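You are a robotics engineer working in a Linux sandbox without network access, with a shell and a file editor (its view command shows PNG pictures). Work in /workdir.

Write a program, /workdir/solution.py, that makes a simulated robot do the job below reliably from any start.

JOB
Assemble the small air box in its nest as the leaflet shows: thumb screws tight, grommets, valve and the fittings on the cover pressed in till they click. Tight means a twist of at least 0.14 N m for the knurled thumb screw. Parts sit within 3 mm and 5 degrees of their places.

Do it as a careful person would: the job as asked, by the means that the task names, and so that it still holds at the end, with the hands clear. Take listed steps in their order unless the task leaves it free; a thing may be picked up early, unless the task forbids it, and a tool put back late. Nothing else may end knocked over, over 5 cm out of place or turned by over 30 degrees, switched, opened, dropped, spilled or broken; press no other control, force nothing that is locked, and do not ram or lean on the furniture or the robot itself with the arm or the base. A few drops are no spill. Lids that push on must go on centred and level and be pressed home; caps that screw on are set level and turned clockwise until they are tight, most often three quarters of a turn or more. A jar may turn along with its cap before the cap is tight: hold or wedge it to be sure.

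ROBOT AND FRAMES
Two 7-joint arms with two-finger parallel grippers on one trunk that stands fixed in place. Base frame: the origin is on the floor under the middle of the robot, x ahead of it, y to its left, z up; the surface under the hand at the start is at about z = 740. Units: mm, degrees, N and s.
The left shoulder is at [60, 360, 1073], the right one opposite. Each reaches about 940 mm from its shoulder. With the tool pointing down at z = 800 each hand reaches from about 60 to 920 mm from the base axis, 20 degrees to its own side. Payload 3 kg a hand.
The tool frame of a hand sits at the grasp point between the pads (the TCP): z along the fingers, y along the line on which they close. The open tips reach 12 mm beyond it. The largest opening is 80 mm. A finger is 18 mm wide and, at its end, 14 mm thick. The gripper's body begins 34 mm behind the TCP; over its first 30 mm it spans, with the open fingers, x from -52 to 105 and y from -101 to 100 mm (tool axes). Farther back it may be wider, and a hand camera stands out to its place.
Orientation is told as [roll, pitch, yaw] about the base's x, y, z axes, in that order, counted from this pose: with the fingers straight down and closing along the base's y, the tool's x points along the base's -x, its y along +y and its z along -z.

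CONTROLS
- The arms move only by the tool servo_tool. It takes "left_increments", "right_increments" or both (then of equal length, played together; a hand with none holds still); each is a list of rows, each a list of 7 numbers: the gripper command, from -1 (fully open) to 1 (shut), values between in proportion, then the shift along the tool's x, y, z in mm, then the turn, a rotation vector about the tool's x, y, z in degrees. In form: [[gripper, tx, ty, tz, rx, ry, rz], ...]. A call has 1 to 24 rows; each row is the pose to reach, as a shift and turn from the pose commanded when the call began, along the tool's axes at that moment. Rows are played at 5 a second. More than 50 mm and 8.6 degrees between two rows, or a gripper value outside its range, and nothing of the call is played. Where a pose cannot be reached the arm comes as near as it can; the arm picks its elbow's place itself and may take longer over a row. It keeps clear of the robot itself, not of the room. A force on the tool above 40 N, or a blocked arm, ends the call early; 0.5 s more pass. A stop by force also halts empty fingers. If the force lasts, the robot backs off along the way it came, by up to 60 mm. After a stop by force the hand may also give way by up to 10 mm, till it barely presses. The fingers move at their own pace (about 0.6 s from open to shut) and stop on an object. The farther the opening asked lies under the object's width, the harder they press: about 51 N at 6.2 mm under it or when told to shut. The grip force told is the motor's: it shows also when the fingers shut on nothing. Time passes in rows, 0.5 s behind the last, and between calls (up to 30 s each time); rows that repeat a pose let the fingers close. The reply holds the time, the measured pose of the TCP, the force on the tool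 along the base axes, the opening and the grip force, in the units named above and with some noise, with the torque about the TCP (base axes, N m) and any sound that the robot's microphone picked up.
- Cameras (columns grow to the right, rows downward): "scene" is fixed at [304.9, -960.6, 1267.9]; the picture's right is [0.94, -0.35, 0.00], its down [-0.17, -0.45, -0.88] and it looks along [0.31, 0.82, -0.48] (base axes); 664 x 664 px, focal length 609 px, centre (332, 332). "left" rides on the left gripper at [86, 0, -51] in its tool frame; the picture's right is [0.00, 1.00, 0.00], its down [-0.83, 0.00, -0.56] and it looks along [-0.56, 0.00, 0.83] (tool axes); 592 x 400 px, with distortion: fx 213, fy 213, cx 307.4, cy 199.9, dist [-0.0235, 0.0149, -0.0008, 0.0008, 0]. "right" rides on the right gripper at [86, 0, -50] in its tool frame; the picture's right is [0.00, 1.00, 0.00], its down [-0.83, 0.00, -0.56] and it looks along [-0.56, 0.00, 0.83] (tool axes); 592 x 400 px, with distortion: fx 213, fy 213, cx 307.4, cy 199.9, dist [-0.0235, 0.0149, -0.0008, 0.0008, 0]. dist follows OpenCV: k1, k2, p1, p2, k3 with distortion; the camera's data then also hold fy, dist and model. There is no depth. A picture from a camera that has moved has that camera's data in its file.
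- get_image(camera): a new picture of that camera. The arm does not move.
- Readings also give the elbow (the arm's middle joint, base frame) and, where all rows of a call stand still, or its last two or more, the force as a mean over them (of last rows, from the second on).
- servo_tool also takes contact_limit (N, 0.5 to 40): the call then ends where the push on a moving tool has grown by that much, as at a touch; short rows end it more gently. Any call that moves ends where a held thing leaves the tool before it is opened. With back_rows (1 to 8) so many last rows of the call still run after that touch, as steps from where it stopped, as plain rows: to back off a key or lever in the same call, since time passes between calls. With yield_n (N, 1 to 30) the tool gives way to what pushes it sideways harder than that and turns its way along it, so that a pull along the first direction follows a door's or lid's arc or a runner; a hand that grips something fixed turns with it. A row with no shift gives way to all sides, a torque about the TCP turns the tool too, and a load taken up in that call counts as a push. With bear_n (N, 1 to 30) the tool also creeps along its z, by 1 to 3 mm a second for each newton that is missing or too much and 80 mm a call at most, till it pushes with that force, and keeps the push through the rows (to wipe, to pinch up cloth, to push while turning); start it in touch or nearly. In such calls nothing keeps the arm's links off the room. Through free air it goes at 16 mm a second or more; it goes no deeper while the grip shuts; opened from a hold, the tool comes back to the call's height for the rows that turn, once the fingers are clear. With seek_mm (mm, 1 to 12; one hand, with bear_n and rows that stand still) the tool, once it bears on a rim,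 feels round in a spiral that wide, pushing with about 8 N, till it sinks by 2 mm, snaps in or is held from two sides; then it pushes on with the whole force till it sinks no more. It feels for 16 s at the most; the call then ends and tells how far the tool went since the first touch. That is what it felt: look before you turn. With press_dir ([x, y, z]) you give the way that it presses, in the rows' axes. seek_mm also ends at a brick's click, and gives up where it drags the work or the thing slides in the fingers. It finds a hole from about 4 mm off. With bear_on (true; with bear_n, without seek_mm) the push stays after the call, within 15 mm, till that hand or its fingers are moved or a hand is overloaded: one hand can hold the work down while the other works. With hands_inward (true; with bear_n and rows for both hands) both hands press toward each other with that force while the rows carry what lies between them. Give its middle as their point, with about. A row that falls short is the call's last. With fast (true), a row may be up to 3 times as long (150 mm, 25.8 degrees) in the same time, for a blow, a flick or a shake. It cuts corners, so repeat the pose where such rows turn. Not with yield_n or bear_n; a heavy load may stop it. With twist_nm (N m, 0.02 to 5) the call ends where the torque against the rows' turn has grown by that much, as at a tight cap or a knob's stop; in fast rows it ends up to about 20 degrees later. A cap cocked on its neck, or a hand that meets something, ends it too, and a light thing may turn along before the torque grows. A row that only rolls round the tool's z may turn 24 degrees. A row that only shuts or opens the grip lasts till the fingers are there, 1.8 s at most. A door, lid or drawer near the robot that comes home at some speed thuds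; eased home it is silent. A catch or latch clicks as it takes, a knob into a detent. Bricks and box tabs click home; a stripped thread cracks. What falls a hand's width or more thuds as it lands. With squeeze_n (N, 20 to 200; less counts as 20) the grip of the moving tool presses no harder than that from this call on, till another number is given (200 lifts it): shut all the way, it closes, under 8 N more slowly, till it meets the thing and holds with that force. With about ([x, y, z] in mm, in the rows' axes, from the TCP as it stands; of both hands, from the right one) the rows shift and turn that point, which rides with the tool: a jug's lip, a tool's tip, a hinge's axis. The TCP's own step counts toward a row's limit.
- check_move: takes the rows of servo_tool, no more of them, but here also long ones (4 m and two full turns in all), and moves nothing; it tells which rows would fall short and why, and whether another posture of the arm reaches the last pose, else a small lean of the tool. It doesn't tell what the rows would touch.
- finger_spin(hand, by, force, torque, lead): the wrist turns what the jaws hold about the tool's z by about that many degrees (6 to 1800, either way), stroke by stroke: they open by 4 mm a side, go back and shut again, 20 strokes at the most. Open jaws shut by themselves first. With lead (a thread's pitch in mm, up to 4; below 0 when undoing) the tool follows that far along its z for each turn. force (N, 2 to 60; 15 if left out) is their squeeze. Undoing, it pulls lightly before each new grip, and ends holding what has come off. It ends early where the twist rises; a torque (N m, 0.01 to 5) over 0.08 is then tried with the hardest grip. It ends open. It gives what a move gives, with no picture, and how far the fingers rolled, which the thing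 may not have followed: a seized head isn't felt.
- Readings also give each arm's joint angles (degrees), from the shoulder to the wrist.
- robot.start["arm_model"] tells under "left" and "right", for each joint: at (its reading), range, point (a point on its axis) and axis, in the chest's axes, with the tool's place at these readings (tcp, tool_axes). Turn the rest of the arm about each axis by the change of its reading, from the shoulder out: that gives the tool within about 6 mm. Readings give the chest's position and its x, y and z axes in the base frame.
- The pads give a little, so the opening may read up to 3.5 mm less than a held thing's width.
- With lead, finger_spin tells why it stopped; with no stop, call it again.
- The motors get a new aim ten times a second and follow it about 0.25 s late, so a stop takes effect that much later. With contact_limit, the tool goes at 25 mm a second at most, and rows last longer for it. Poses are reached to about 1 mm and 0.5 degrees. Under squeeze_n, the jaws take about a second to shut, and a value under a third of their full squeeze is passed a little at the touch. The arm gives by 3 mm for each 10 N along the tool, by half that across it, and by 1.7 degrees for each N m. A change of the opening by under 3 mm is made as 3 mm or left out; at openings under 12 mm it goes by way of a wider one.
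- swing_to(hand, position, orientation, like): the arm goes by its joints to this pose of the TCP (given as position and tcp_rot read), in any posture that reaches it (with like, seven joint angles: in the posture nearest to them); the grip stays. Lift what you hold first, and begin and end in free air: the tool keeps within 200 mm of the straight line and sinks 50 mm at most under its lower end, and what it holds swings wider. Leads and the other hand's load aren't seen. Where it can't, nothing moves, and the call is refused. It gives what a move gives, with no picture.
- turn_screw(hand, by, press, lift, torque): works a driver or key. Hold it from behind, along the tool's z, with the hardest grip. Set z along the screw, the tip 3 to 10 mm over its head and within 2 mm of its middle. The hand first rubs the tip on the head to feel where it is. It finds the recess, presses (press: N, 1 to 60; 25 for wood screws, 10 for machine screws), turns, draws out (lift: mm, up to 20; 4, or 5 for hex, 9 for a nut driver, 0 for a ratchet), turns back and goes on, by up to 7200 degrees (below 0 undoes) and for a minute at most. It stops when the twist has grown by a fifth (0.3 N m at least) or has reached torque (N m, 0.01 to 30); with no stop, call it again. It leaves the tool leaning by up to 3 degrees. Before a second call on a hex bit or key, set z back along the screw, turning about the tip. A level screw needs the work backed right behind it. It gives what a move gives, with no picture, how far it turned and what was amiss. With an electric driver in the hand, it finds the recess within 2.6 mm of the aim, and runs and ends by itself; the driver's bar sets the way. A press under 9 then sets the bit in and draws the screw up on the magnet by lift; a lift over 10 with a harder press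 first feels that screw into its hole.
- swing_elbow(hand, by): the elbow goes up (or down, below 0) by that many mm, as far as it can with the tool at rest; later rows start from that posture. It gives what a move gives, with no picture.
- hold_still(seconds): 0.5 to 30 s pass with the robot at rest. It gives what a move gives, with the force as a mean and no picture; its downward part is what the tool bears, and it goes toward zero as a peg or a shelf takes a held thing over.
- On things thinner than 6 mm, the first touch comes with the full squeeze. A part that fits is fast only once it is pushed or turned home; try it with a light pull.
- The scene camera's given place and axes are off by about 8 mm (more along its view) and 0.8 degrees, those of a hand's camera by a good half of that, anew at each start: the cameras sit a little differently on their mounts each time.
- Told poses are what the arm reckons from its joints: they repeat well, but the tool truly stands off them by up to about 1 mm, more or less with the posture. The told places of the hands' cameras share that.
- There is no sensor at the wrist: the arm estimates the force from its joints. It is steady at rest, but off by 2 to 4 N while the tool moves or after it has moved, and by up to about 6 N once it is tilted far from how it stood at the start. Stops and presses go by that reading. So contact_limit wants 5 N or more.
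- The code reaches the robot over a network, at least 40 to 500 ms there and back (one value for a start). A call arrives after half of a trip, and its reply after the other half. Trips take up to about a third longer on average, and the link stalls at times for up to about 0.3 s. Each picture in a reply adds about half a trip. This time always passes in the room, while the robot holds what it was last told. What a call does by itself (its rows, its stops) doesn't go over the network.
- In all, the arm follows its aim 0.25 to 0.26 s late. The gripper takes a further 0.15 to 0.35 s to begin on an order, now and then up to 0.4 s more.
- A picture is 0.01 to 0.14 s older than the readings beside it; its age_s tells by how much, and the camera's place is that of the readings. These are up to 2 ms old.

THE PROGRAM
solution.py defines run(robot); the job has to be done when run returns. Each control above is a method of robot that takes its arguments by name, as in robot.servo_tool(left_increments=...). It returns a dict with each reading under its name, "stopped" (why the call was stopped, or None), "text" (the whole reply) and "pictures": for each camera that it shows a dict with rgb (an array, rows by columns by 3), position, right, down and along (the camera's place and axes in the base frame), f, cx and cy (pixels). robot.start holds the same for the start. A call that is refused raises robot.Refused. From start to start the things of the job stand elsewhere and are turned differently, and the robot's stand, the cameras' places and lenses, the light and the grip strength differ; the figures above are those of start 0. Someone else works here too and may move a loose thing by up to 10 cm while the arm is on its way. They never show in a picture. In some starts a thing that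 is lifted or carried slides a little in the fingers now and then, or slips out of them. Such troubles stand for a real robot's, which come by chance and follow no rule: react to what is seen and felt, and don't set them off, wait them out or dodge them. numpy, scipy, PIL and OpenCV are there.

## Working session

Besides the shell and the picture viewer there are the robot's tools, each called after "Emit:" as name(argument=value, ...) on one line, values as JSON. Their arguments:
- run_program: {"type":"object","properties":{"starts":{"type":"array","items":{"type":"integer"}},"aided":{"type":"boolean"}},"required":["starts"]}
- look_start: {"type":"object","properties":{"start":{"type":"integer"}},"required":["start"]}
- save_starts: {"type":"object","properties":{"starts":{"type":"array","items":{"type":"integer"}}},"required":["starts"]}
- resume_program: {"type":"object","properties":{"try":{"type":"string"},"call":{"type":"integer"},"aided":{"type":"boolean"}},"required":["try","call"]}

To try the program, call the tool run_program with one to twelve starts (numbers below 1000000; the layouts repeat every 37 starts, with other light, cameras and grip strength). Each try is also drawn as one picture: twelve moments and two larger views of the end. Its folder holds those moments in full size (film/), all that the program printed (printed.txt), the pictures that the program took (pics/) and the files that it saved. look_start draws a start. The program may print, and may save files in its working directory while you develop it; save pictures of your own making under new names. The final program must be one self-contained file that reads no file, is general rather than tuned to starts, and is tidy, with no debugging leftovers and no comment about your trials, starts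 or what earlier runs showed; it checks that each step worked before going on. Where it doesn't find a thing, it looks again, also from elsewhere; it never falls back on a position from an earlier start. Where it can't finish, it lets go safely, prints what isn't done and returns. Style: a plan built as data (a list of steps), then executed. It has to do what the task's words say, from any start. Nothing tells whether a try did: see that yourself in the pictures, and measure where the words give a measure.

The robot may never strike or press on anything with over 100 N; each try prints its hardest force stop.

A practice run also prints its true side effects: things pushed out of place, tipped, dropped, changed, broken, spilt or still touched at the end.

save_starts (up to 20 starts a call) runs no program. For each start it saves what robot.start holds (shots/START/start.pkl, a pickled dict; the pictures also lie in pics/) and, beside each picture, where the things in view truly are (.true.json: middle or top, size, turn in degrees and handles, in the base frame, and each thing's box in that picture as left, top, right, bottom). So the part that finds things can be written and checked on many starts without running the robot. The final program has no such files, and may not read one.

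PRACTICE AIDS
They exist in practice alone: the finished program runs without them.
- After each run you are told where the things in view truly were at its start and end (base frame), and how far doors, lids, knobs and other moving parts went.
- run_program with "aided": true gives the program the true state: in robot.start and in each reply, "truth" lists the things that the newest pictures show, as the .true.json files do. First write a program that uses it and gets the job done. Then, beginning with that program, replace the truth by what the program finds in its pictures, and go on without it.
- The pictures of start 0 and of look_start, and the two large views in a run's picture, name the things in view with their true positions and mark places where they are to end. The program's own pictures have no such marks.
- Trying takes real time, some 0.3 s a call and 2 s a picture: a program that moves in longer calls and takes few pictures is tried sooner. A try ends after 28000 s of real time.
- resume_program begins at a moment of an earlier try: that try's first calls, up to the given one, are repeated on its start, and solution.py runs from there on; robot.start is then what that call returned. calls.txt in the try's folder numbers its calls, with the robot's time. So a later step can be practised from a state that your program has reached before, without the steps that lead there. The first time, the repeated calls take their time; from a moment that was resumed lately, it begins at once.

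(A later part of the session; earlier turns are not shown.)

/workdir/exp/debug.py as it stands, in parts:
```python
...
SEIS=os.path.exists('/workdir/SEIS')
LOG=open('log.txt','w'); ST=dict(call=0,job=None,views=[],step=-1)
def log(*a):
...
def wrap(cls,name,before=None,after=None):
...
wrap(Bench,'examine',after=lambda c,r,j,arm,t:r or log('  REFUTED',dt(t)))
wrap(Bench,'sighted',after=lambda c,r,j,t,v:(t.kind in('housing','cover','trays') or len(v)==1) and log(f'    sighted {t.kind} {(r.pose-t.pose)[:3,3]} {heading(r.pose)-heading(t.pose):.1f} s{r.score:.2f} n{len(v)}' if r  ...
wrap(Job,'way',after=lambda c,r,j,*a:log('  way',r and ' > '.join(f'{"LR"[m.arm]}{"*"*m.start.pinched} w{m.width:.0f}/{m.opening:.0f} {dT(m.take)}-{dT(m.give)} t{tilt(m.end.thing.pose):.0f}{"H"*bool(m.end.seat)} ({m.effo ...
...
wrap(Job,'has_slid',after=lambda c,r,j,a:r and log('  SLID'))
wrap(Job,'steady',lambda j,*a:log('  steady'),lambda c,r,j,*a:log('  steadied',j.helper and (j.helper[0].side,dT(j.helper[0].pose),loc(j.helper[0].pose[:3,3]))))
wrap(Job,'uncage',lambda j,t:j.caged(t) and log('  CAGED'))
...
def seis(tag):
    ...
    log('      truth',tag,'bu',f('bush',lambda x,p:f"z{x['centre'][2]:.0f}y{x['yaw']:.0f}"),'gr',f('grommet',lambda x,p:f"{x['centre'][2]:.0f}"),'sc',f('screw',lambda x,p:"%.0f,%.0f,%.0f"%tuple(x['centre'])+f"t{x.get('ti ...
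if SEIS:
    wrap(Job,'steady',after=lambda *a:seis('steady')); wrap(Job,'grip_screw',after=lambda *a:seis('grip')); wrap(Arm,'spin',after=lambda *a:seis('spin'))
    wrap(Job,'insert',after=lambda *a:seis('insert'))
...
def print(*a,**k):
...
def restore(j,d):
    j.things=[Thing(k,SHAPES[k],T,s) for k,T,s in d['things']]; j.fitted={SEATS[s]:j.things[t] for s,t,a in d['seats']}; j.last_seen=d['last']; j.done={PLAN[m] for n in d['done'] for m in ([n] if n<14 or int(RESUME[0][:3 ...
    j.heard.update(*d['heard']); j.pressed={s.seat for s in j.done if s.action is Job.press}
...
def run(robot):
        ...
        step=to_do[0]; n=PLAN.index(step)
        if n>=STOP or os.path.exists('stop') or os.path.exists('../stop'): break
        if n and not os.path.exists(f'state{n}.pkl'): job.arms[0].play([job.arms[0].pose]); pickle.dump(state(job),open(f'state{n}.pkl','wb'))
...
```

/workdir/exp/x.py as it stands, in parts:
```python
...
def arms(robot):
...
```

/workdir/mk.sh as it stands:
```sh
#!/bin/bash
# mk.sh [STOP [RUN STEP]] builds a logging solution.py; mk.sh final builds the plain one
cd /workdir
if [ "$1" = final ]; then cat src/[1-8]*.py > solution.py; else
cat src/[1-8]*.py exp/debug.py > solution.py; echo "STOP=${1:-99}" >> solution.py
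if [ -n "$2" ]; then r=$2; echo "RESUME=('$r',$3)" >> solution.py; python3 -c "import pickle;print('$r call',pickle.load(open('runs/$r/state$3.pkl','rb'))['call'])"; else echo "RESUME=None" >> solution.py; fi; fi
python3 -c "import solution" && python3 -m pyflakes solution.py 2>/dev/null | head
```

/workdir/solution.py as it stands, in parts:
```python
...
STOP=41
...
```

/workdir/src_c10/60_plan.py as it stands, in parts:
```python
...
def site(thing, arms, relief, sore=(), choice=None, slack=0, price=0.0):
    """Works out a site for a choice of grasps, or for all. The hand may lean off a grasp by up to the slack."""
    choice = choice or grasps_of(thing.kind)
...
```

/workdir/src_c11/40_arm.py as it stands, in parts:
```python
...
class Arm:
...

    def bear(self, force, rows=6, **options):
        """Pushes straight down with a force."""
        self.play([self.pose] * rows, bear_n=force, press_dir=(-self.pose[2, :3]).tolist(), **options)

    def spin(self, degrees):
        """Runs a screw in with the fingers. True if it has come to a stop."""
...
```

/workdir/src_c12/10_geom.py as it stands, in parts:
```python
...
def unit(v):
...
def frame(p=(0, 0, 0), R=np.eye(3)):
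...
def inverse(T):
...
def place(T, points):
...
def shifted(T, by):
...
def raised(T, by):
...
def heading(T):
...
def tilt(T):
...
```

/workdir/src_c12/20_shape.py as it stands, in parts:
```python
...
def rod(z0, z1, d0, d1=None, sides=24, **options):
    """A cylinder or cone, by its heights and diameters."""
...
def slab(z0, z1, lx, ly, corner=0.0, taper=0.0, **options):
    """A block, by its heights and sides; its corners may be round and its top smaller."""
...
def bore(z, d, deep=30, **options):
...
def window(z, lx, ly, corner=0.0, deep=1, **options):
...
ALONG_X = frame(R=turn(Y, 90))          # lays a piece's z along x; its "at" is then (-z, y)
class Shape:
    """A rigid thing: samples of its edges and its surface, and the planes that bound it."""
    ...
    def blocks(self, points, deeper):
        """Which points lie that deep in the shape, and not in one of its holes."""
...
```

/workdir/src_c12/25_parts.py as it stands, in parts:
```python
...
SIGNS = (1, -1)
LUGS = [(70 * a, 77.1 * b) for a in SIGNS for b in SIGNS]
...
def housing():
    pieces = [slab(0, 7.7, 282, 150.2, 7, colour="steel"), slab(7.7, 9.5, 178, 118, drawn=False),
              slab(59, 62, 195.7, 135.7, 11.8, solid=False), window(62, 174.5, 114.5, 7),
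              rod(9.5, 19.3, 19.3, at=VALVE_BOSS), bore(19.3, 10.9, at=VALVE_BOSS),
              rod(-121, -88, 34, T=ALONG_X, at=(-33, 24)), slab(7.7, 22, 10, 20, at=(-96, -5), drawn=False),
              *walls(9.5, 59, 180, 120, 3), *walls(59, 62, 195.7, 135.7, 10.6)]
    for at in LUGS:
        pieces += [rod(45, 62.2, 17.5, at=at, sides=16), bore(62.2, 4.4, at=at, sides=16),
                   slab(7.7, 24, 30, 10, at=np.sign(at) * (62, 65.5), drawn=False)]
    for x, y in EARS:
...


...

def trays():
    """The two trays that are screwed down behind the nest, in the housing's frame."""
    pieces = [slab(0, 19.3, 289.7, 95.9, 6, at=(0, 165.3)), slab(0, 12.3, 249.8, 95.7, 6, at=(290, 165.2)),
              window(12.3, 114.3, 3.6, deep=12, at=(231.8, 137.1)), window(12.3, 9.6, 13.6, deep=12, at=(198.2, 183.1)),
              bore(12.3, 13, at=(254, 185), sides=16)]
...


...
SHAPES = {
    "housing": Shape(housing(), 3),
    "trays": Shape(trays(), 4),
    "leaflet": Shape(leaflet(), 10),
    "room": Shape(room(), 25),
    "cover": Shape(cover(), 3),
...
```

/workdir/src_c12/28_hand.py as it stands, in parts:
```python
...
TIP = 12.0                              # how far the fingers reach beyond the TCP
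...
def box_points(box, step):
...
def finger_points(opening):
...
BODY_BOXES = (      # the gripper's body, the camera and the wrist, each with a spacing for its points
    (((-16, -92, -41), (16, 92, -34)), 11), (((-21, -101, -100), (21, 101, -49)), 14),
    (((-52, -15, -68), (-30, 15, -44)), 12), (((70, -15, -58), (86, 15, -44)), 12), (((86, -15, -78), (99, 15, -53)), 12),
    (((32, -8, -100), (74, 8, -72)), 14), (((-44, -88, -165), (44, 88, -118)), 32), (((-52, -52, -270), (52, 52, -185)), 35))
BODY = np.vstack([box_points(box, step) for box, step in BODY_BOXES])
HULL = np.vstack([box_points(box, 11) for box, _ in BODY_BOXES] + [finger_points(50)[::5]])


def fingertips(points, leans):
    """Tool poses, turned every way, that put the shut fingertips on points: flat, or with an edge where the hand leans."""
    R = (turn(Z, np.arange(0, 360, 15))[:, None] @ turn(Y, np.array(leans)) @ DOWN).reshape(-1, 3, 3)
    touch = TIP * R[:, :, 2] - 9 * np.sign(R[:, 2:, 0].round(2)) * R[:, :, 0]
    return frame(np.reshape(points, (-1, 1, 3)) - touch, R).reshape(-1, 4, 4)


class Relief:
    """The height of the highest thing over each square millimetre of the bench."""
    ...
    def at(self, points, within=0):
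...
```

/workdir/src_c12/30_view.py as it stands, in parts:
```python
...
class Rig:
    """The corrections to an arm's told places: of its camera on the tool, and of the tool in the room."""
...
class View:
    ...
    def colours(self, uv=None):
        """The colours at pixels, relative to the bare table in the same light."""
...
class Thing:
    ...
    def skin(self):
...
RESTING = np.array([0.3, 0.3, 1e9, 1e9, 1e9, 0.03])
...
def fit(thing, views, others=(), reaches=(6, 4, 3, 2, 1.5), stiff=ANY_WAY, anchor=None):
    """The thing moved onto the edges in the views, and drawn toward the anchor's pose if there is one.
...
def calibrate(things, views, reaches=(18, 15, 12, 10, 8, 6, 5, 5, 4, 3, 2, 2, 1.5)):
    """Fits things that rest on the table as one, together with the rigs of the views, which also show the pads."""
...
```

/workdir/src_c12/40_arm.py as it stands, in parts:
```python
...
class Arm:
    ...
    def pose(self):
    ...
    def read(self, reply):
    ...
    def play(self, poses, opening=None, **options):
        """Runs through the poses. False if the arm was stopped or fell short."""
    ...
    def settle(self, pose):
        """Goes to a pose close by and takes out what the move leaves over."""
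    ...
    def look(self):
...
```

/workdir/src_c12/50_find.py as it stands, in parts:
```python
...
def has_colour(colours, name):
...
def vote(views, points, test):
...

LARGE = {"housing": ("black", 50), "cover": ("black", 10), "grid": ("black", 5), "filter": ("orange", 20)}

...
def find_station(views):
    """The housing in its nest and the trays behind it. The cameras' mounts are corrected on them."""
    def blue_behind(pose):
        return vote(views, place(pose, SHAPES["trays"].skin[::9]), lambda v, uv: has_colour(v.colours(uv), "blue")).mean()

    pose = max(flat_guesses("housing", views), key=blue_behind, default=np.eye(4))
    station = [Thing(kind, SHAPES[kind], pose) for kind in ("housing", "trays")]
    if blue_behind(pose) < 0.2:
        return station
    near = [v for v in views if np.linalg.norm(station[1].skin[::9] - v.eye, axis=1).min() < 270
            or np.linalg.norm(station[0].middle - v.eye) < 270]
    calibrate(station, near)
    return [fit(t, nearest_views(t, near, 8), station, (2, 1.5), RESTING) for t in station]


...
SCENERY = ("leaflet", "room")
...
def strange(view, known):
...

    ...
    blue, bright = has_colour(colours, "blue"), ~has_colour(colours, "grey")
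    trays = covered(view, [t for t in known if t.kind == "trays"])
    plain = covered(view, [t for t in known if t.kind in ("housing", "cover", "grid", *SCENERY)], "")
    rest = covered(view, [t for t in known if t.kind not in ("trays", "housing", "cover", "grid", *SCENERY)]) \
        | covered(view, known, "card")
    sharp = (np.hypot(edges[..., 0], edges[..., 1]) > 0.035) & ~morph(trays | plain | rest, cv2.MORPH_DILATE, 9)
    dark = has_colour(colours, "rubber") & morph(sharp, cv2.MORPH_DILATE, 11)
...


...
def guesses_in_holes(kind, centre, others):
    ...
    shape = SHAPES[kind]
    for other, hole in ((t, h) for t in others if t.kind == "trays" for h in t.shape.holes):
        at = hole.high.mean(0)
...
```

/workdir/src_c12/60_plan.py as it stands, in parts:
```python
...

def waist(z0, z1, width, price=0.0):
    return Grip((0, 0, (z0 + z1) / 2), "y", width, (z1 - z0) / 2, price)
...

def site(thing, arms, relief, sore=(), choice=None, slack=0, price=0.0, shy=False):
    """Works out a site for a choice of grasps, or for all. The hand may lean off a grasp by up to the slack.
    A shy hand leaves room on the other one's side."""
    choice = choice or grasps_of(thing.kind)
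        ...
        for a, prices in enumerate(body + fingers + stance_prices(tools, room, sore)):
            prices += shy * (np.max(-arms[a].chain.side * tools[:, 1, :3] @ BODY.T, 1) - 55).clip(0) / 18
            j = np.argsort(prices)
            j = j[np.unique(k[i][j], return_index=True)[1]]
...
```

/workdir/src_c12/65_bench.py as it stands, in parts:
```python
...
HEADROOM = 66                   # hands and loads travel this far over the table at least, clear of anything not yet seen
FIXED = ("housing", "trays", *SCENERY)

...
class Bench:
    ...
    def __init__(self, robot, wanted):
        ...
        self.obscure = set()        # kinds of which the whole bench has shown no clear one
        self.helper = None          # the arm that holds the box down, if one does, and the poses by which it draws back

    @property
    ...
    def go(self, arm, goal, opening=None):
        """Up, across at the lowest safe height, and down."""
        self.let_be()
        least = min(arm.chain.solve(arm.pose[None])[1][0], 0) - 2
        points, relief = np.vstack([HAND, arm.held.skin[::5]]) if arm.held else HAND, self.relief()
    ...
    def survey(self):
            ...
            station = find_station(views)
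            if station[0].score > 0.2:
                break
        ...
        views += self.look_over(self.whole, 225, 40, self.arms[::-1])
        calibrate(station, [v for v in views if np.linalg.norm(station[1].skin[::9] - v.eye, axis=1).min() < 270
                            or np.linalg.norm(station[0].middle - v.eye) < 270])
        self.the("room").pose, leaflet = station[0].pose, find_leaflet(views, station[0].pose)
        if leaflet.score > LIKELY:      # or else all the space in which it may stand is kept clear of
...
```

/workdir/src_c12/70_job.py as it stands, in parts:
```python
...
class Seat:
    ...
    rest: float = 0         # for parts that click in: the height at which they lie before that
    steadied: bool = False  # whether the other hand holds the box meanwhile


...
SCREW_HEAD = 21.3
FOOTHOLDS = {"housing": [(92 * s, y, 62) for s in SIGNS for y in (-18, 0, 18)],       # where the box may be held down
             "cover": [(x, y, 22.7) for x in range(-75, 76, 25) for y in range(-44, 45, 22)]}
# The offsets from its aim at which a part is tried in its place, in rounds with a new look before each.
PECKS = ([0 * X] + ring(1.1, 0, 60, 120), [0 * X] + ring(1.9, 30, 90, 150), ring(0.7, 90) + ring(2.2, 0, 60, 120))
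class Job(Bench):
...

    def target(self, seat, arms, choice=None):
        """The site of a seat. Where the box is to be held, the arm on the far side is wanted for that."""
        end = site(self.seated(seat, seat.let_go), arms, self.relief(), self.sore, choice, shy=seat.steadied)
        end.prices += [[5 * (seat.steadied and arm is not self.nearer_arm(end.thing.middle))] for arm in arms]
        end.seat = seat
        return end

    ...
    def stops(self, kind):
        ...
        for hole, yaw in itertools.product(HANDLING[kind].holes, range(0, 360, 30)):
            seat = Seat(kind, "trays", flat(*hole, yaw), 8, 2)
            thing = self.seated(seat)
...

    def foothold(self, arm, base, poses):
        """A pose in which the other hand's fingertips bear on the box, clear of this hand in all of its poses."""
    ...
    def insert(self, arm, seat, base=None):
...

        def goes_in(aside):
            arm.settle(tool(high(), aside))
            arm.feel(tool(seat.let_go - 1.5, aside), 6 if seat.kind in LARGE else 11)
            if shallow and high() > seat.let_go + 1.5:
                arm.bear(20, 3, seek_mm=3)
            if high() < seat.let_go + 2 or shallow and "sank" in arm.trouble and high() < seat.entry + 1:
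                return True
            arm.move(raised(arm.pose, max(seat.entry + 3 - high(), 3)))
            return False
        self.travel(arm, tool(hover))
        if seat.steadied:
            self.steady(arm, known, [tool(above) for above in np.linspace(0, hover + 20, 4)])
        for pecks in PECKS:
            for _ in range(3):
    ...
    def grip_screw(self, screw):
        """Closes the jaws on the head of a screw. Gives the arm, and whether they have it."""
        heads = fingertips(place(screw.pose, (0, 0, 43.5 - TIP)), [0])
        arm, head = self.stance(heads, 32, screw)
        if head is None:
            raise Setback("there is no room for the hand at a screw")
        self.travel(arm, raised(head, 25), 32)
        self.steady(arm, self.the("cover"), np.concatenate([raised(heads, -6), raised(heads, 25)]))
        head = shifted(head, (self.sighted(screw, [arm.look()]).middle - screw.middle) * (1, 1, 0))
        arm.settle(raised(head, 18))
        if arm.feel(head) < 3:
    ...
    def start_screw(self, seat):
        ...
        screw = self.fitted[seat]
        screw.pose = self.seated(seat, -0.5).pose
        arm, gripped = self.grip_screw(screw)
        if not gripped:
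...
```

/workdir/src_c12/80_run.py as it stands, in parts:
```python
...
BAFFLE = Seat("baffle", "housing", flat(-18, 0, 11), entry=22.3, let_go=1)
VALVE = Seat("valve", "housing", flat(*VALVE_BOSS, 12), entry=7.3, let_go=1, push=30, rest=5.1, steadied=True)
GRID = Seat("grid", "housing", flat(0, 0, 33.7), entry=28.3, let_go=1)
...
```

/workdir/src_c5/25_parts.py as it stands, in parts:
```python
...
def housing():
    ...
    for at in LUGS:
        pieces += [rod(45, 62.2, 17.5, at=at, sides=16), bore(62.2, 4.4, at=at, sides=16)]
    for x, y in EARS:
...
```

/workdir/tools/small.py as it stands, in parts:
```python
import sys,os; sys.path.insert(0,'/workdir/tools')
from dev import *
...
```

```bash
cd /workdir; cat > /tmp/e1.py <<'EOF'
import sys; sys.path.insert(0,'/workdir/tools')
from ed import Ed
with Ed('src/28_hand.py') as e:
    e.sub('HULL = np.vstack([box_points(box, 11) for box, _ in BODY_BOXES] + [finger_points(50)[::5]])\n','')
    e.sub('''def fingertips(points, leans):
    """Tool poses, turned every way, that put the shut fingertips on points: flat, or with an edge where the hand leans."""''','''def fingertips(point, leans):
    """Tool poses, turned every way, that put the shut fingertips on a point: flat, or with an edge where the hand leans."""''')
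    e.sub('''    touch = TIP * R[:, :, 2] - 9 * np.sign(R[:, 2:, 0].round(2)) * R[:, :, 0]
    return frame(np.reshape(points, (-1, 1, 3)) - touch, R).reshape(-1, 4, 4)''','''    return frame(point - TIP * R[:, :, 2] + 9 * np.sign(R[:, 2:, 0].round(2)) * R[:, :, 0], R)''')
with Ed('src/25_parts.py') as e:
    e.sub('''pieces = [slab(0, 7.7, 282, 150.2, 7, colour="steel"), slab(7.7, 9.5, 178, 118, drawn=False),
              slab(59, 62, 195.7, 135.7, 11.8, solid=False), window(62, 174.5, 114.5, 7),''','''pieces = [slab(7.7, 9.5, 178, 118, drawn=False), slab(59, 62, 195.7, 135.7, 11.8, solid=False), window(62, 174.5, 114.5, 7),''')
    e.sub('''rod(-121, -88, 34, T=ALONG_X, at=(-33, 24)), slab(7.7, 22, 10, 20, at=(-96, -5), drawn=False),
''','''rod(-121, -88, 34, T=ALONG_X, at=(-33, 24)),
''')
    e.sub('''        pieces += [rod(45, 62.2, 17.5, at=at, sides=16), bore(62.2, 4.4, at=at, sides=16),
                   slab(7.7, 24, 30, 10, at=np.sign(at) * (62, 65.5), drawn=False)]''','''        pieces += [rod(45, 62.2, 17.5, at=at, sides=16), bore(62.2, 4.4, at=at, sides=16)]''')
    e.sub('''def trays():
    """The two trays that are screwed down behind the nest, in the housing's frame."""
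    pieces = [slab(0, 19.3, 289.7, 95.9, 6, at=(0, 165.3)), slab(0, 12.3, 249.8, 95.7, 6, at=(290, 165.2)),
''','''def nest():
    """The nest and the two trays that are screwed down behind it, in the housing's frame."""
    pieces = [slab(0, 7.7, 282, 150.2, 7, colour="steel"),
              *(slab(7.7, 22, 10, 20, at=at, drawn=False) for at in ((-96, -5), (96, 0))),
              *(slab(7.7, 24, 30, 10, at=np.sign(at) * (62, 65.5), drawn=False) for at in LUGS),
              slab(0, 19.3, 289.7, 95.9, 6, at=(0, 165.3), colour="blue"), slab(0, 12.3, 249.8, 95.7, 6, at=(290, 165.2), colour="blue"),
''')
    e.sub('"trays": Shape(trays(), 4),','"nest": Shape(nest(), 4),')
with Ed('src/50_find.py') as e:
    e.sub('''    """The housing in its nest and the trays behind it. The cameras' mounts are corrected on them."""
    def blue_behind(pose):
        return vote(views, place(pose, SHAPES["trays"].skin[::9]), lambda v, uv: has_colour(v.colours(uv), "blue")).mean()

''','''    """The housing, and its nest with the trays. The cameras' mounts are corrected on them."""
    def blue_behind(pose):
        return vote(views, place(pose, trays), lambda v, uv: has_colour(v.colours(uv), "blue")).mean()

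    trays = SHAPES["nest"].skin[SHAPES["nest"].skin_colours == "blue"][::9]
''')
    e.sub('for kind in ("housing", "trays")]','for kind in ("housing", "nest")]')
    e.sub('''    near = [v for v in views if np.linalg.norm(station[1].skin[::9] - v.eye, axis=1).min() < 270
            or np.linalg.norm(station[0].middle - v.eye) < 270]
    calibrate(station, near)
    return [fit(t, nearest_views(t, near, 8), station, (2, 1.5), RESTING) for t in station]
''','''    calibrate(station, views_by(station[1], views))
    return [t.at(t.pose, fit(t, nearest_views(t, views, 8), station, (2, 1.5), RESTING).score) for t in station]
'''.replace('[t.at(t.pose, fit(t, nearest_views(t, views, 8), station, (2, 1.5), RESTING).score) for t in station]','[Thing(t.kind, t.shape, t.pose, fit(t, nearest_views(t, views, 8), station, (2, 1.5), RESTING).score) for t in station]'))
    e.sub('''LARGE = {"housing"''','''def views_by(thing, views):
    return [view for view in views if np.linalg.norm(thing.skin[::9] - view.eye, axis=1).min() < 270]


LARGE = {"housing"''')
    e.sub('''    trays = covered(view, [t for t in known if t.kind == "trays"])
    plain = covered(view, [t for t in known if t.kind in ("housing", "cover", "grid", *SCENERY)], "")
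    rest = covered(view, [t for t in known if t.kind not in ("trays", "housing", "cover", "grid", *SCENERY)]) \\
        | covered(view, known, "card")
''','''    trays = covered(view, [t for t in known if t.kind == "nest"], "blue")
    plain = covered(view, [t for t in known if t.kind not in (*SMALL, "filter")], "")
    rest = covered(view, [t for t in known if t.kind in (*SMALL, "filter")]) | covered(view, known, "card")
''')
    e.sub('if t.kind == "trays" for h','if t.kind == "nest" for h')
with Ed('src/60_plan.py') as e:
    e.sub('price=0.0, shy=False):','price=0.0):')
    e.sub(''' by up to the slack.
    A shy hand leaves room on the other one's side."""''',''' by up to the slack."""''')
    e.sub('''            prices += shy * (np.max(-arms[a].chain.side * tools[:, 1, :3] @ BODY.T, 1) - 55).clip(0) / 18
''','')
with Ed('src/65_bench.py') as e:
    e.sub('FIXED = ("housing", "trays", *SCENERY)','FIXED = ("housing", "nest", *SCENERY)')
    e.sub('''        self.helper = None          # the arm that holds the box down, if one does, and the poses by which it draws back
''','')
    e.sub('        self.let_be()\n','')
    e.method('let_be','')
    e.sub('''        calibrate(station, [v for v in views if np.linalg.norm(station[1].skin[::9] - v.eye, axis=1).min() < 270
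                            or np.linalg.norm(station[0].middle - v.eye) < 270])
''','''        calibrate(station, views_by(station[1], views))
''')
    e.sub('if station[0].score > 0.2:','if station[1].score > LIKELY:')
with Ed('src/40_arm.py') as e:
    e.method('bear','''
    def bear(self, force, rows=6, **options):
        """Pushes straight down with a force. The arm gives twice as much along the tool as across."""
        self.play([self.pose] * rows, bear_n=force, press_dir=unit(-self.pose[2, :3] * (1, 1, 2)).tolist(), **options)
''')
with Ed('src/70_job.py') as e:
    e.sub('''    steadied: bool = False  # whether the other hand holds the box meanwhile
''','')
    e.sub('''FOOTHOLDS = {"housing": [(92 * s, y, 62) for s in SIGNS for y in (-18, 0, 18)],       # where the box may be held down
             "cover": [(x, y, 22.7) for x in range(-75, 76, 25) for y in range(-44, 45, 22)]}
''','')
    e.method('target','''
    def target(self, seat, arms, choice=None):
        end = site(self.seated(seat, seat.let_go), arms, self.relief(), self.sore, choice)
        end.seat = seat
        return end
''')
    e.sub('Seat(kind, "trays",','Seat(kind, "nest",')
    e.method('foothold',''); e.method('steady','')
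    e.sub('''        if seat.steadied:
            self.steady(arm, known, [tool(above) for above in np.linspace(0, hover + 20, 4)])
''','')
    e.sub('''        def goes_in(aside):
''','''        def sinks(**options):
            touch = high()
            arm.bear(18, 4, **options)
            return high() < min(touch - 1.5, seat.entry + 1)

        def goes_in(aside):
''')
    e.sub('''            if shallow and high() > seat.let_go + 1.5:
                arm.bear(20, 3, seek_mm=3)
            if high() < seat.let_go + 2 or shallow and "sank" in arm.trouble and high() < seat.entry + 1:
                return True
''','''            if high() < seat.let_go + 2 or shallow and (sinks() or sinks(seek_mm=3)):
                if seat.kind == "screw":        # it draws the cover into line with the housing
                    off = ((self.the("housing").pose - known.pose) @ seat.pose)[:3, 3] * (1, 1, 0)
                    arm.settle(shifted(tool(high(), aside), off))
                    known.pose = shifted(known.pose, off)
                return True
''')
    e.sub('''        self.steady(arm, self.the("cover"), np.concatenate([raised(heads, -6), raised(heads, 25)]))
        head = shifted(head, (self.sighted(screw, [arm.look()]).middle - screw.middle) * (1, 1, 0))
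''','''        nest = self.the("nest")     # aiming by the nest, the jaws draw the box to the middle of its play
        head = shifted(head, 0.7 * (place(self.sighted(nest, [arm.look()]).pose @ inverse(nest.pose), screw.middle) - screw.middle) * (1, 1, 0))
''')
    e.sub('''        heads = fingertips(place(screw.pose, (0, 0, 43.5 - TIP)), [0])
        arm, head = self.stance(heads, 32, screw)
''','''        arm, head = self.stance(fingertips(place(screw.pose, (0, 0, 43.5 - TIP)), [0]), 32, screw)
''')
    e.sub('''        screw.pose = self.seated(seat, -0.5).pose
''','''        screw.pose = raised(self.the("housing").pose @ COVER.pose @ seat.pose, -0.5)
''')
import re
s=open('/workdir/src/80_run.py').read().replace(', steadied=True',''); open('/workdir/src/80_run.py','w').write(s)
with Ed('exp/debug.py') as e:
    e.s='\n'.join(l for l in e.s.split('\n') if not l.startswith("wrap(Job,'steady',lambda"))
    e.sub("wrap(Job,'steady',after=lambda *a:seis('steady')); ","")
    e.sub("('housing','cover','trays')","('housing','cover','nest')")
    e.sub("if SEIS:\n","if True:\n")
    e.sub("if n>=STOP or ","if n>=STOP or job.arms[0].reply['t']>CAP or job.arms[1].reply['t']>CAP or ")
    e.sub("LOG=open(","CAP=4500\nLOG=open(")
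    e.sub("Thing(k,SHAPES[k],T,s) for k,T,s in d['things']]","Thing(k,SHAPES[k],T,s) for k,T,s in d['things'] for k in [k.replace('trays','nest')]]")
EOF
python3 /tmp/e1.py; grep -n "trays\|helper\|steadi" src/*.py | cut -c1-170; grep -n "off = \|off=" src_c11/70_job.py; grep -n "trays" tools/*.py | cut -c1-200; cat tools/looks.py; cat tools/small.py; cat tools/all.sh
```

```text
src/25_parts.py:54:    """The nest and the two trays that are screwed down behind it, in the housing's frame."""
src/40_arm.py:163:        """The elbow strays sideways over many moves. This brings it back up, with the tool at rest."""
src/50_find.py:95:    """The housing, and its nest with the trays. The cameras' mounts are corrected on them."""
src/50_find.py:97:        return vote(views, place(pose, trays), lambda v, uv: has_colour(v.colours(uv), "blue")).mean()
src/50_find.py:99:    trays = SHAPES["nest"].skin[SHAPES["nest"].skin_colours == "blue"][::9]
src/50_find.py:109:    """The leaflet, which stands behind the trays."""
src/50_find.py:145:    trays = covered(view, [t for t in known if t.kind == "nest"], "blue")
src/50_find.py:148:    sharp = (np.hypot(edges[..., 0], edges[..., 1]) > 0.035) & ~morph(trays | plain | rest, cv2.MORPH_DILATE, 9)
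src/50_find.py:150:    odd = np.where(trays, ~blue, bright | dark | morph(sharp, cv2.MORPH_CLOSE, 11))
src/50_find.py:151:    odd = morph(odd & ~(blue & morph(trays, cv2.MORPH_DILATE, 7)), cv2.MORPH_OPEN, 5)
src/60_plan.py:24:    holes: tuple = ()       # where its underside comes to lie when it is stood in a hole of the trays
src/70_job.py:50:        """Pairs of sites for setting a part down and taking it up again: on the table, or in a free hole of the trays."""
236:                    off = ((self.the("housing").pose - known.pose) @ seat.pose)[:3, 3] * (1, 1, 0)
from dev import *
import json
def looks(run):
    d=sorted(glob.glob(f'/workdir/runs/{run}*'))[0]; out=[]
    with open(d+'/looks.pkl','rb') as f:
        while True:
            try: x=pickle.load(f)
            except EOFError: break
            x['dir']=d; out.append(x)
    P=sorted((p for p in glob.glob(d+'/pics/*.png') if re.search(r'/\d+_(left|right).png',p) and '/000_' not in p),key=lambda p:int(p.split('/')[-1].split('_')[0]))
    for x,p in zip(out,P[max(len(P)-len(out),0):] if len(P)>len(out)+1 else P): x['png']=p
    return out
def view_of(x,mount=None):
    p=x['png']; j=json.load(open(p[:-4]+'.json')); j['rgb']=cv2.imread(p)[...,::-1].copy()
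    v=View(j,rig_of(x['mount']) if mount is None else mount,x['tool'],x['opening']); v.call=x['call']; v.who=x['who']; v.side=x['side']
    if 'told' in x: v.told=x['told']
    return v
def things_of(x): return [Thing(k,SHAPES[k],T.astype(float),1) for k,T in x['things']]
def held_of(x): return x['held'] and Thing(x['held'][0],SHAPES[x['held'][0]],shifted(x['tool'],rig_of(x['mount']).offset)@x['held'][1])
def dT(T):
    R=T[:3,:3]; l=angle(R[:,2],-Z); return f"{'u' if R[2,0]>0 else 'd'}{l:.0f}"+(f"r{abs(angle(R[:,1],Z)-90):.0f}" if abs(R[2,1])>.1 else '')+f"y{heading(T@frame(R=DOWN)):.0f}"
def dway(r): return r and ' > '.join(f'{"LR"[m.arm]}{"*"*m.start.pinched} w{m.width:.0f}/{m.opening:.0f} {dT(m.take)}-{dT(m.give)} t{tilt(m.end.thing.pose):.0f}{"H"*bool(m.end.seat)} ({m.effort:.1f}/{m.price:.1f})' for m in r)
def fake_job(start,things):
    j=Job(SimpleNamespace(start=start),Counter(s.seat.kind for s in PLAN if s.action is Job.fit_part)); j.things=things; return j
def job_at(run,call):
    x=[x for x in looks(run) if x['call']<=call][-1]; return fake_job(pickle.load(open(sorted(glob.glob(x['dir']+'/state*.pkl'))[0],'rb'))['start'],things_of(x))
def dsite(s):
    p=(s.prices+s.grasps[2]).min(0); out={}
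    for k in np.argsort(p):
        if p[k]<np.inf: G=s.grasps[0][k]; out.setdefault((round(s.grasps[1][k]),round(np.degrees(np.arctan2(G[2,0],-G[2,2])))),round(p[k],1))
    return ' '.join(f'w{w}a{a}:{v}' for (w,a),v in sorted(out.items()))
import sys,os; sys.path.insert(0,'/workdir/tools')
from dev import *
by=pickle.load(open('v/truth_all.pkl','rb')); TAG=os.environ.get('TAG','new')
KIND={'water baffle':'baffle','brass bush':'bush','flow straightener':'straightener','mounting grommet':'grommet','knurled thumb screw':'screw','drain valve':'valve','blanking bung':'bung','air temperature sensor':'sensor','breather elbow':'elbow'}
WANT={**{k:1 for k in SMALL},'grommet':3,'bush':3,'screw':4}
np.set_printoptions(precision=0)
for s in map(int,sys.argv[1:]):
    V,M,W=survey(s); W+=[Thing('room',SHAPES['room'],W[0].pose),find_leaflet(V,W[0].pose)]; t0=time.process_time()
    H=W[0].pose[:3,3]; F=find_small(WANT,V,W,(H[0]-290,H[0]+380,H[1]-590,H[1]+500)); out=[]
    for n,k in KIND.items():
        for s2,t in by[n]:
            if s2!=s: continue
            c=[f for f in F if f.kind==k]; f=min(c,key=lambda f:np.linalg.norm(f.middle-t['centre']),default=None)
            d=np.linalg.norm(f.middle-t['centre']) if f else 99
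            if d>8: out.append(f"MISS {k}{t['centre']}t{t['tilt']}")
            elif d>4 or abs(tilt(f.pose)-t['tilt'])>12: out.append(f"off {k}{t['centre']} d{d:.0f} t{tilt(f.pose):.0f}/{t['tilt']} {f.score:.2f}")
    for k in WANT:
        if sum(f.kind==k for f in F)<WANT[k]: out.append('short '+k)
    print(s,'%.0fs'%(time.process_time()-t0),'min %.2f mean %.3f'%(min(f.score for f in F),np.mean([f.score for f in F])),*[f'{f.kind}{place(inverse(W[0].pose),f.middle)}{f.score:.2f}' for f in F if f.score<.38],'|',' | '.join(out),flush=True)
    pickle.dump([(t.kind,t.pose,t.score) for t in F],open(f'v/small_{TAG}{s}.pkl','wb'))
export OMP_NUM_THREADS=1 OPENBLAS_NUM_THREADS=1; cd /workdir; (python3 $1 $(seq 0 2 36) > /tmp/o1 2>&1 &  python3 $1 $(seq 1 2 36) >/tmp/o2 2>&1; wait); cat /tmp/o1 /tmp/o2 | sort -n -s | tr -s ' '
```

```bash
cd /workdir; ./mk.sh; cat tools/dev.py; sed -i "s/def things_of(x): return \[Thing(k,SHAPES\[k\],T.astype(float),1) for k,T in x\['things'\]\]/def things_of(x): return [Thing(k,SHAPES[k],T.astype(float),1) for k,T in x['things'] for k in [k.replace('trays','nest')]]/" tools/looks.py; tail -40 /tmp/small_old.txt | cut -c1-150
```

```text
import sys,pickle,glob,time,re; sys.path.insert(0,'/workdir/tools')
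from mont import mont
for _f in sorted(glob.glob('/workdir/'+__import__('os').environ.get('SRC','src')+'/[1-8]*.py')): exec(compile(open(_f).read(),_f,'exec'))
np.set_printoptions(precision=2,suppress=True,linewidth=170)
def load_views(path,mounts=None):
    mounts=mounts or {'left':Rig(),'right':Rig()}; out=[]
    for d in pickle.load(open(path,'rb')):
        v=View(d,mounts[d['side']],frame(d['p'],d['Rt']),d['w']); v.tag=d['tag']; v.side=d['side']; v.raw=d; out.append(v)
    return out,mounts
def overlay(view,things,others=(),focus=None,size=300,pad=1.35,gain=1.0,s=None):
    t=focus or things[0]; uv=view.project(t.skin); uv=uv.clip([0,0],view.rgb.shape[1::-1]); c=(uv.min(0)+uv.max(0))/2; h=max(np.ptp(uv,axis=0).max()/2*pad,12)
    if s: c=np.array(view.rgb.shape[1::-1])/2; k=s; sz=(int(2*c[0]*s),int(2*c[1]*s))
    else: k=size/2/h; sz=(size,size)
    M=np.array([[k,0,sz[0]/2-k*c[0]],[0,k,sz[1]/2-k*c[1]]])
    im=cv2.warpAffine((255*(view.rgb[...,::-1]/255.)**(1/gain)).astype('u1'),M,sz,flags=cv2.INTER_CUBIC)
    for t in things:
        i,w=seen_edges(t,view,[o for o in list(others)+list(things) if o is not t])
        for p in view.project(place(t.pose,t.shape.points[i]))@M[:,:2].T+M[:,2]:
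            cv2.circle(im,tuple(np.round(p*8).astype(int)),7,(255,0,255) if t.kind in('elbow',) else (0,255,0),-1,cv2.LINE_AA,3)
    return im
def near_views(t,views,k=8,dmax=260):
    l=[(np.linalg.norm(v.eye-t.middle),n) for n,v in enumerate(views) if v.shows(t.skin[::7]).mean()>(0.8 if t.shape.radius<45 else 0.4)]
    return [views[n] for d,n in sorted(l)[:k] if d<dmax]
class D:
    def __init__(s,d): s.__dict__.update(d)
def refine(models,reaches=(4,3,3,2,2,1.5,1.5),mounts=(),pr=1.0,quiet=False):
    """models: list of (make,P,fixed,step,[(thing,views,stiff,others)]). Optimises dimensions, poses and (optionally) mounts."""
    from scipy.spatial import cKDTree
    for reach in reaches:
        prior=[]; blocks=[]
        for make,P,fixed,step,inst in models:
            keys=[k for k in P if k not in fixed]
            raw=lambda P:np.vstack([p.edges(step) for p in make(D(P)) if p.drawn])
            sh=Shape(make(D(P)),step); r0=raw(P); idx=cKDTree(r0[:,:12]).query(np.c_[sh.points,sh.tangents,sh.face1,sh.face2])[1]; dP=[]
            for k in keys:
                for e in (1e-5,-1e-5):
                    r=raw({**P,k:P[k]+e})
                    if len(r)==len(r0): break
                dP.append((r[idx,:3]-r0[idx,:3])/e if len(r)==len(r0) else 0*sh.points)
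            dP=np.stack(dP,-1) if keys else np.zeros((len(idx),3,0))
            k0=len(prior); prior+=[pr]*len(keys); ii=[]
            for t,vs,s,o in inst: t.shape=sh; ii.append(len(prior)); prior+=list(s)
            blocks.append((keys,dP,k0,ii))
        m0=len(prior); prior+=([.5]*3+[20.]*3)*len(mounts); prior=np.array(prior); rows=[]
        for (make,P,fixed,step,inst),(keys,dP,k0,ii) in zip(models,blocks):
            for (t,vs,_,oth),n in zip(inst,ii):
                for v in vs:
                    i,w=seen_edges(t,v,oth)
                    if len(i)<6: continue
                    pts,sl,off,st=match_edges(t,v,i,reach); J=np.zeros((len(i),len(prior)),'f4'); J[:,n:n+6]=motion_rows(pts,sl,t.middle)
                    J[:,k0:k0+len(keys)]=np.einsum('ni,nik->nk',sl@t.pose[:3,:3],dP[i])
                    for j,m in enumerate(mounts):
                        if v.mount is m: J[:,m0+6*j:m0+6*j+6]=-motion_rows(place(inverse(v.pose),pts),sl@v.pose[:3,:3],0)
                    rows.append((J,off,w*st))
        J,off,w=map(np.concatenate,zip(*rows)); x=robust_solve(J,off,w,max(.7*reach,1),prior)
        for (make,P,fixed,step,inst),(keys,dP,k0,ii) in zip(models,blocks):
            for (t,_,_,_),n in zip(inst,ii): t.pose=nudged(t.pose,x[n:n+6],t.middle)
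            for k,d in zip(keys,x[k0:]): P[k]+=d
        for j,m in enumerate(mounts): m[:]=m@nudged(np.eye(4),x[m0+6*j:m0+6*j+6],np.zeros(3))
    for make,P,fixed,step,inst in models:
        sh=Shape(make(D(P)),step)
        for t,vs,s,o in inst: t.shape=sh; t.score=fit(t,vs,o,(1.5,),s).score
        if quiet: continue
        print(inst[0][0].kind,' '.join(f'{k}={v:.1f}' for k,v in P.items()))
        for t,_,_,_ in inst: print('   ',t.pose[:3,3],'mid',t.middle,'yaw %.1f tilt %.1f score %.2f'%(heading(t.pose),tilt(t.pose),t.score))
    for m in mounts: print('mount',m[:3,3],rotvec(m[:3,:3]))
    print('median off %.2f'%np.median(abs(off[w>0.3])))
def mk(kind,make,P,pose,step=1.5): return Thing(kind,Shape(make(D(P)),step),pose)
def survey_path(s):
    return sorted(p[:-9]+'views.pkl' for p in glob.glob(f'/workdir/runs/*_start{s}/start.pkl'))[0]
def truth_of(V):
    out=[]
    for v in V:
        t=v.raw.get('truth') or []; t=t['things'] if isinstance(t,dict) else t
        for x in t:
            if not any(o['name']==x['name'] and np.linalg.norm(np.subtract(o['centre'],x['centre']))<4 for o in out): out.append(x)
    return out
def mosaic(V,z=740,s=0.6,box=(250,1080,-720,720)):
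    xs=np.arange(box[1],box[0],-1/s); ys=np.arange(box[3],box[2],-1/s); P=np.stack([*np.meshgrid(xs,ys,indexing='ij'),np.full((len(xs),len(ys)),z)],-1)
    im=np.zeros(P.shape,'u1'); best=np.full(P.shape[:2],1e9)
    for v in V:
        uv=v.project(P).astype('f4'); d=np.where((cv2.remap(v.free,uv,None,0)>0)&((P-v.eye)@v.pose[:3,2]>20),np.linalg.norm(P-v.eye,axis=-1),1e9); m=d<best; best[m]=d[m]; im[m]=cv2.remap(v.rgb,uv,None,1)[m][:,::-1]
    return im
def survey(s):
    M,W=pickle.load(open(f'/workdir/v/large{s}.pkl','rb')); V,M=load_views(survey_path(s),{k:rig_of(m) for k,m in M.items()})
    return V,M,[Thing(k,SHAPES[k],T,1) for k,T in W]

def rig_of(m):
    r=Rig()
    if isinstance(m,tuple): r.mount,r.offset=m
    else: r.mount=m
    return r
0 11s min 0.41 mean 0.603 | 
1 12s min 0.46 mean 0.629 | 
2 6s min 0.45 mean 0.630 | 
3 12s min 0.51 mean 0.622 | 
4 13s min 0.42 mean 0.560 | 
5 11s min 0.44 mean 0.611 | 
6 16s min 0.41 mean 0.564 | 
7 14s min 0.31 mean 0.564 cap[400. 232. 15.]0.31 | 
8 13s min 0.42 mean 0.586 | 
9 22s min 0.30 mean 0.489 bush[-310. -71. 19.]0.31 bush[-323. -76. 19.]0.31 screw[-72. 190. 26.]0.35 screw[-208. -73. 28.]0.30 | MISS bush[787.0, 51.0
10 11s min 0.34 mean 0.569 cap[428. 211. 26.]0.34 | off grommet[818.0, 331.0, 749.0] d6 t31/180 0.41
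11 8s min 0.49 mean 0.659 | 
12 7s min 0.49 mean 0.623 | 
13 7s min 0.42 mean 0.594 | 
14 7s min 0.45 mean 0.616 | 
15 7s min 0.52 mean 0.625 | 
16 10s min 0.37 mean 0.601 screw[160. 125. 14.]0.37 | 
17 7s min 0.48 mean 0.645 | 
18 16s min 0.40 mean 0.554 | 
19 13s min 0.38 mean 0.570 sensor[229. 356. 9.]0.38 | 
20 15s min 0.42 mean 0.569 | 
21 10s min 0.41 mean 0.603 | 
22 8s min 0.44 mean 0.619 | 
23 13s min 0.41 mean 0.585 | 
24 7s min 0.55 mean 0.652 | 
25 8s min 0.48 mean 0.614 | 
26 9s min 0.50 mean 0.600 | 
27 19s min 0.42 mean 0.546 | short sensor
28 9s min 0.39 mean 0.570 | off grommet[673.0, 199.0, 749.0] d2 t48/64 0.39
29 15s min 0.38 mean 0.559 screw[-70. 186. 28.]0.38 | off grommet[476.0, 136.0, 749.0] d5 t19/0 0.52 | off grommet[771.0, 252.0, 749.0] d5 t0/0 0.68 |
30 8s min 0.50 mean 0.637 | 
31 15s min 0.31 mean 0.533 screw[-182. 182. 22.]0.31 | MISS screw[711.0, -125.0, 751.0]t90
32 8s min 0.43 mean 0.630 | 
33 9s min 0.49 mean 0.622 | 
34 12s min 0.37 mean 0.621 screw[153. 174. 18.]0.37 | off screw[785.0, -53.0, 754.0] d4 t75/71 0.37 | short cap
35 8s min 0.49 mean 0.627 | 
36 7s min 0.46 mean 0.615 | 
```

```bash
cd /workdir; export OMP_NUM_THREADS=1 OPENBLAS_NUM_THREADS=1; sed -i "s/return V,M,\[Thing(k,SHAPES\[k\],T,1) for k,T in W\]/return V,M,[Thing(k,SHAPES[k],T,1) for k,T in W for k in [k.replace('trays','nest')]]/" tools/dev.py
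cat > /tmp/st.py <<'EOF'
import sys; sys.path.insert(0,'/workdir/tools')
from looks import *
for run in sys.argv[1:]:
    L=looks(run); rig=Rig(); V=[view_of(x,rig) for x in L[:4]]
    st=find_station(V); old=things_of([x for x in L if x['who']!='survey' and len(x['things'])>6][0])[0]
    print(run,[round(t.score,2) for t in st],(st[0].pose-old.pose)[:3,3],round(heading(st[0].pose)-heading(old.pose),2),flush=True)
EOF
python3 /tmp/st.py 042_start113 042_start115 042_start117 042_start119 032_start74 032_start77 032_start79 > /tmp/a1 2>&1 & python3 /tmp/st.py 042_start121 042_start122 042_start123 042_start124 032_start81 032_start83 032_start90; wait; cat /tmp/a1; TAG=new timeout 500 bash tools/all.sh tools/small.py | cut -c1-190 | grep -v '| $'
```

```text
042_start121 [np.float64(0.65), np.float64(0.66)] [-0.04 -1.04 -0.  ] -0.02
042_start122 [np.float64(0.66), np.float64(0.63)] [0.15 0.55 0.  ] -0.11
042_start123 [np.float64(0.68), np.float64(0.75)] [ 3.64 -2.11  0.  ] -0.0
042_start124 [np.float64(0.66), np.float64(0.67)] [-0.43 -0.25 -0.  ] -0.1
032_start81 [np.float64(0.71), np.float64(0.77)] [-0.07 -0.11 -0.  ] 0.06
032_start83 [np.float64(0.59), np.float64(0.61)] [-0.35 -0.21 -0.  ] -0.0
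032_start90 [np.float64(0.69), np.float64(0.7)] [ 0.04 -0.22 -0.  ] 0.05
042_start113 [np.float64(0.69), np.float64(0.75)] [ 0.18  0.37 -0.  ] -0.02
042_start115 [np.float64(0.69), np.float64(0.71)] [-0.39 -5.37 -0.  ] 0.02
042_start117 [np.float64(0.68), np.float64(0.73)] [-0.12 -1.   -0.  ] -0.06
042_start119 [np.float64(0.69), np.float64(0.74)] [ 4.95 -2.21  0.  ] -0.03
032_start74 [np.float64(0.67), np.float64(0.68)] [ 0.22 -0.2   0.  ] -0.01
032_start77 [np.float64(0.68), np.float64(0.6)] [-0.12  0.06  0.  ] 0.13
032_start79 [np.float64(0.65), np.float64(0.68)] [-0.14 -0.53 -0.  ] -0.01
7 10s min 0.30 mean 0.556 cap[398. 227. 25.]0.30 | off grommet[645.0, -4.0, 753.0] d5 t180/151 0.43
9 17s min 0.30 mean 0.491 bush[-100. 229. 6.]0.30 screw[-72. 190. 26.]0.33 screw[-208. -73. 28.]0.30 baffle[232. 138. 14.]0.32 | MISS bush[702.0, -170.0, 755.0]t0 | MISS screw[748.0, -26.0, 
10 10s min 0.34 mean 0.569 cap[428. 211. 26.]0.34 | off grommet[818.0, 331.0, 749.0] d6 t31/180 0.41
19 11s min 0.38 mean 0.577 sensor[229. 356. 9.]0.38 | MISS grommet[718.0, 253.0, 750.0]t90 | short grommet
21 10s min 0.33 mean 0.596 grommet[-322. -209. 15.]0.33 | MISS grommet[643.0, 354.0, 750.0]t90
27 18s min 0.42 mean 0.546 | short sensor
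28 8s min 0.39 mean 0.570 | off grommet[673.0, 199.0, 749.0] d2 t48/64 0.39
29 13s min 0.36 mean 0.553 screw[283. 230. 15.]0.38 screw[-70. 186. 28.]0.36 | off grommet[476.0, 136.0, 749.0] d5 t19/0 0.52 | off grommet[771.0, 252.0, 749.0] d5 t0/0 0.68 | off grommet[57
31 15s min 0.30 mean 0.530 screw[ 42. 107. 11.]0.30 | MISS screw[711.0, -125.0, 751.0]t90
34 11s min 0.37 mean 0.616 screw[153. 174. 18.]0.37 | off screw[785.0, -53.0, 754.0] d4 t75/71 0.37 | short cap
```

```bash
cd /workdir; export OMP_NUM_THREADS=1 OPENBLAS_NUM_THREADS=1; cat > /tmp/g.py <<'EOF'
import sys; sys.path.insert(0,'/workdir/tools')
from dev import *
ims=[]
for s,c in ((19,(718,253,750)),(21,(643,354,750))):
    V,M,W=survey(s); c=np.array(c,float)
    old=[Thing(k,SHAPES[k],T,sc) for k,T,sc in pickle.load(open(glob.glob(f'v/small_*{s}.pkl')[0],'rb'))]
    print(glob.glob(f'v/small_*{s}.pkl'))
    t=best_near('grommet',c,V,W,Relief(W)); print(s,t.middle,tilt(t.pose),t.score,[ (o.kind,np.linalg.norm(o.middle-c).round()) for o in W])
    oth=[o for o in W if np.linalg.norm(o.middle-c)<o.shape.radius+50]; vs=nearest_views(t,V,6,oth)
    core = place(t.pose, t.shape.skin - 1.7 * t.shape.skin_normals)
    print([(o.kind,o.shape.blocks(place(inverse(o.pose), core), 0.3).mean()) for o in oth], fit(t,vs,oth,(1.5,)).score)
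    ims+=[overlay(v,[t],oth,size=220,pad=3,gain=1.5) for v in vs[:4]]
cv2.imwrite('v/b.png',np.vstack([np.hstack(ims[:4]),np.hstack(ims[4:])]))
EOF
python3 /tmp/g.py
```

```text
['v/small_new19.pkl', 'v/small_old19.pkl']
19 [717.81 252.89 750.75] 89.99999999960923 0.39536521769615784 [('housing', np.float64(343.0)), ('nest', np.float64(448.0)), ('grid', np.float64(74.0)), ('filter', np.float64(273.0)), ('cover', np.float64(658.0))]
[('grid', np.float64(0.019455252918287938))] 0.4606795244299584
['v/small_old21.pkl', 'v/small_new21.pkl']
21 [642.05 353.96 750.27] 89.9999999911509 0.38935639279202217 [('housing', np.float64(366.0)), ('nest', np.float64(490.0)), ('grid', np.float64(73.0)), ('filter', np.float64(293.0)), ('cover', np.float64(700.0))]
[('grid', np.float64(0.005836575875486381))] 0.4109891057613979
```

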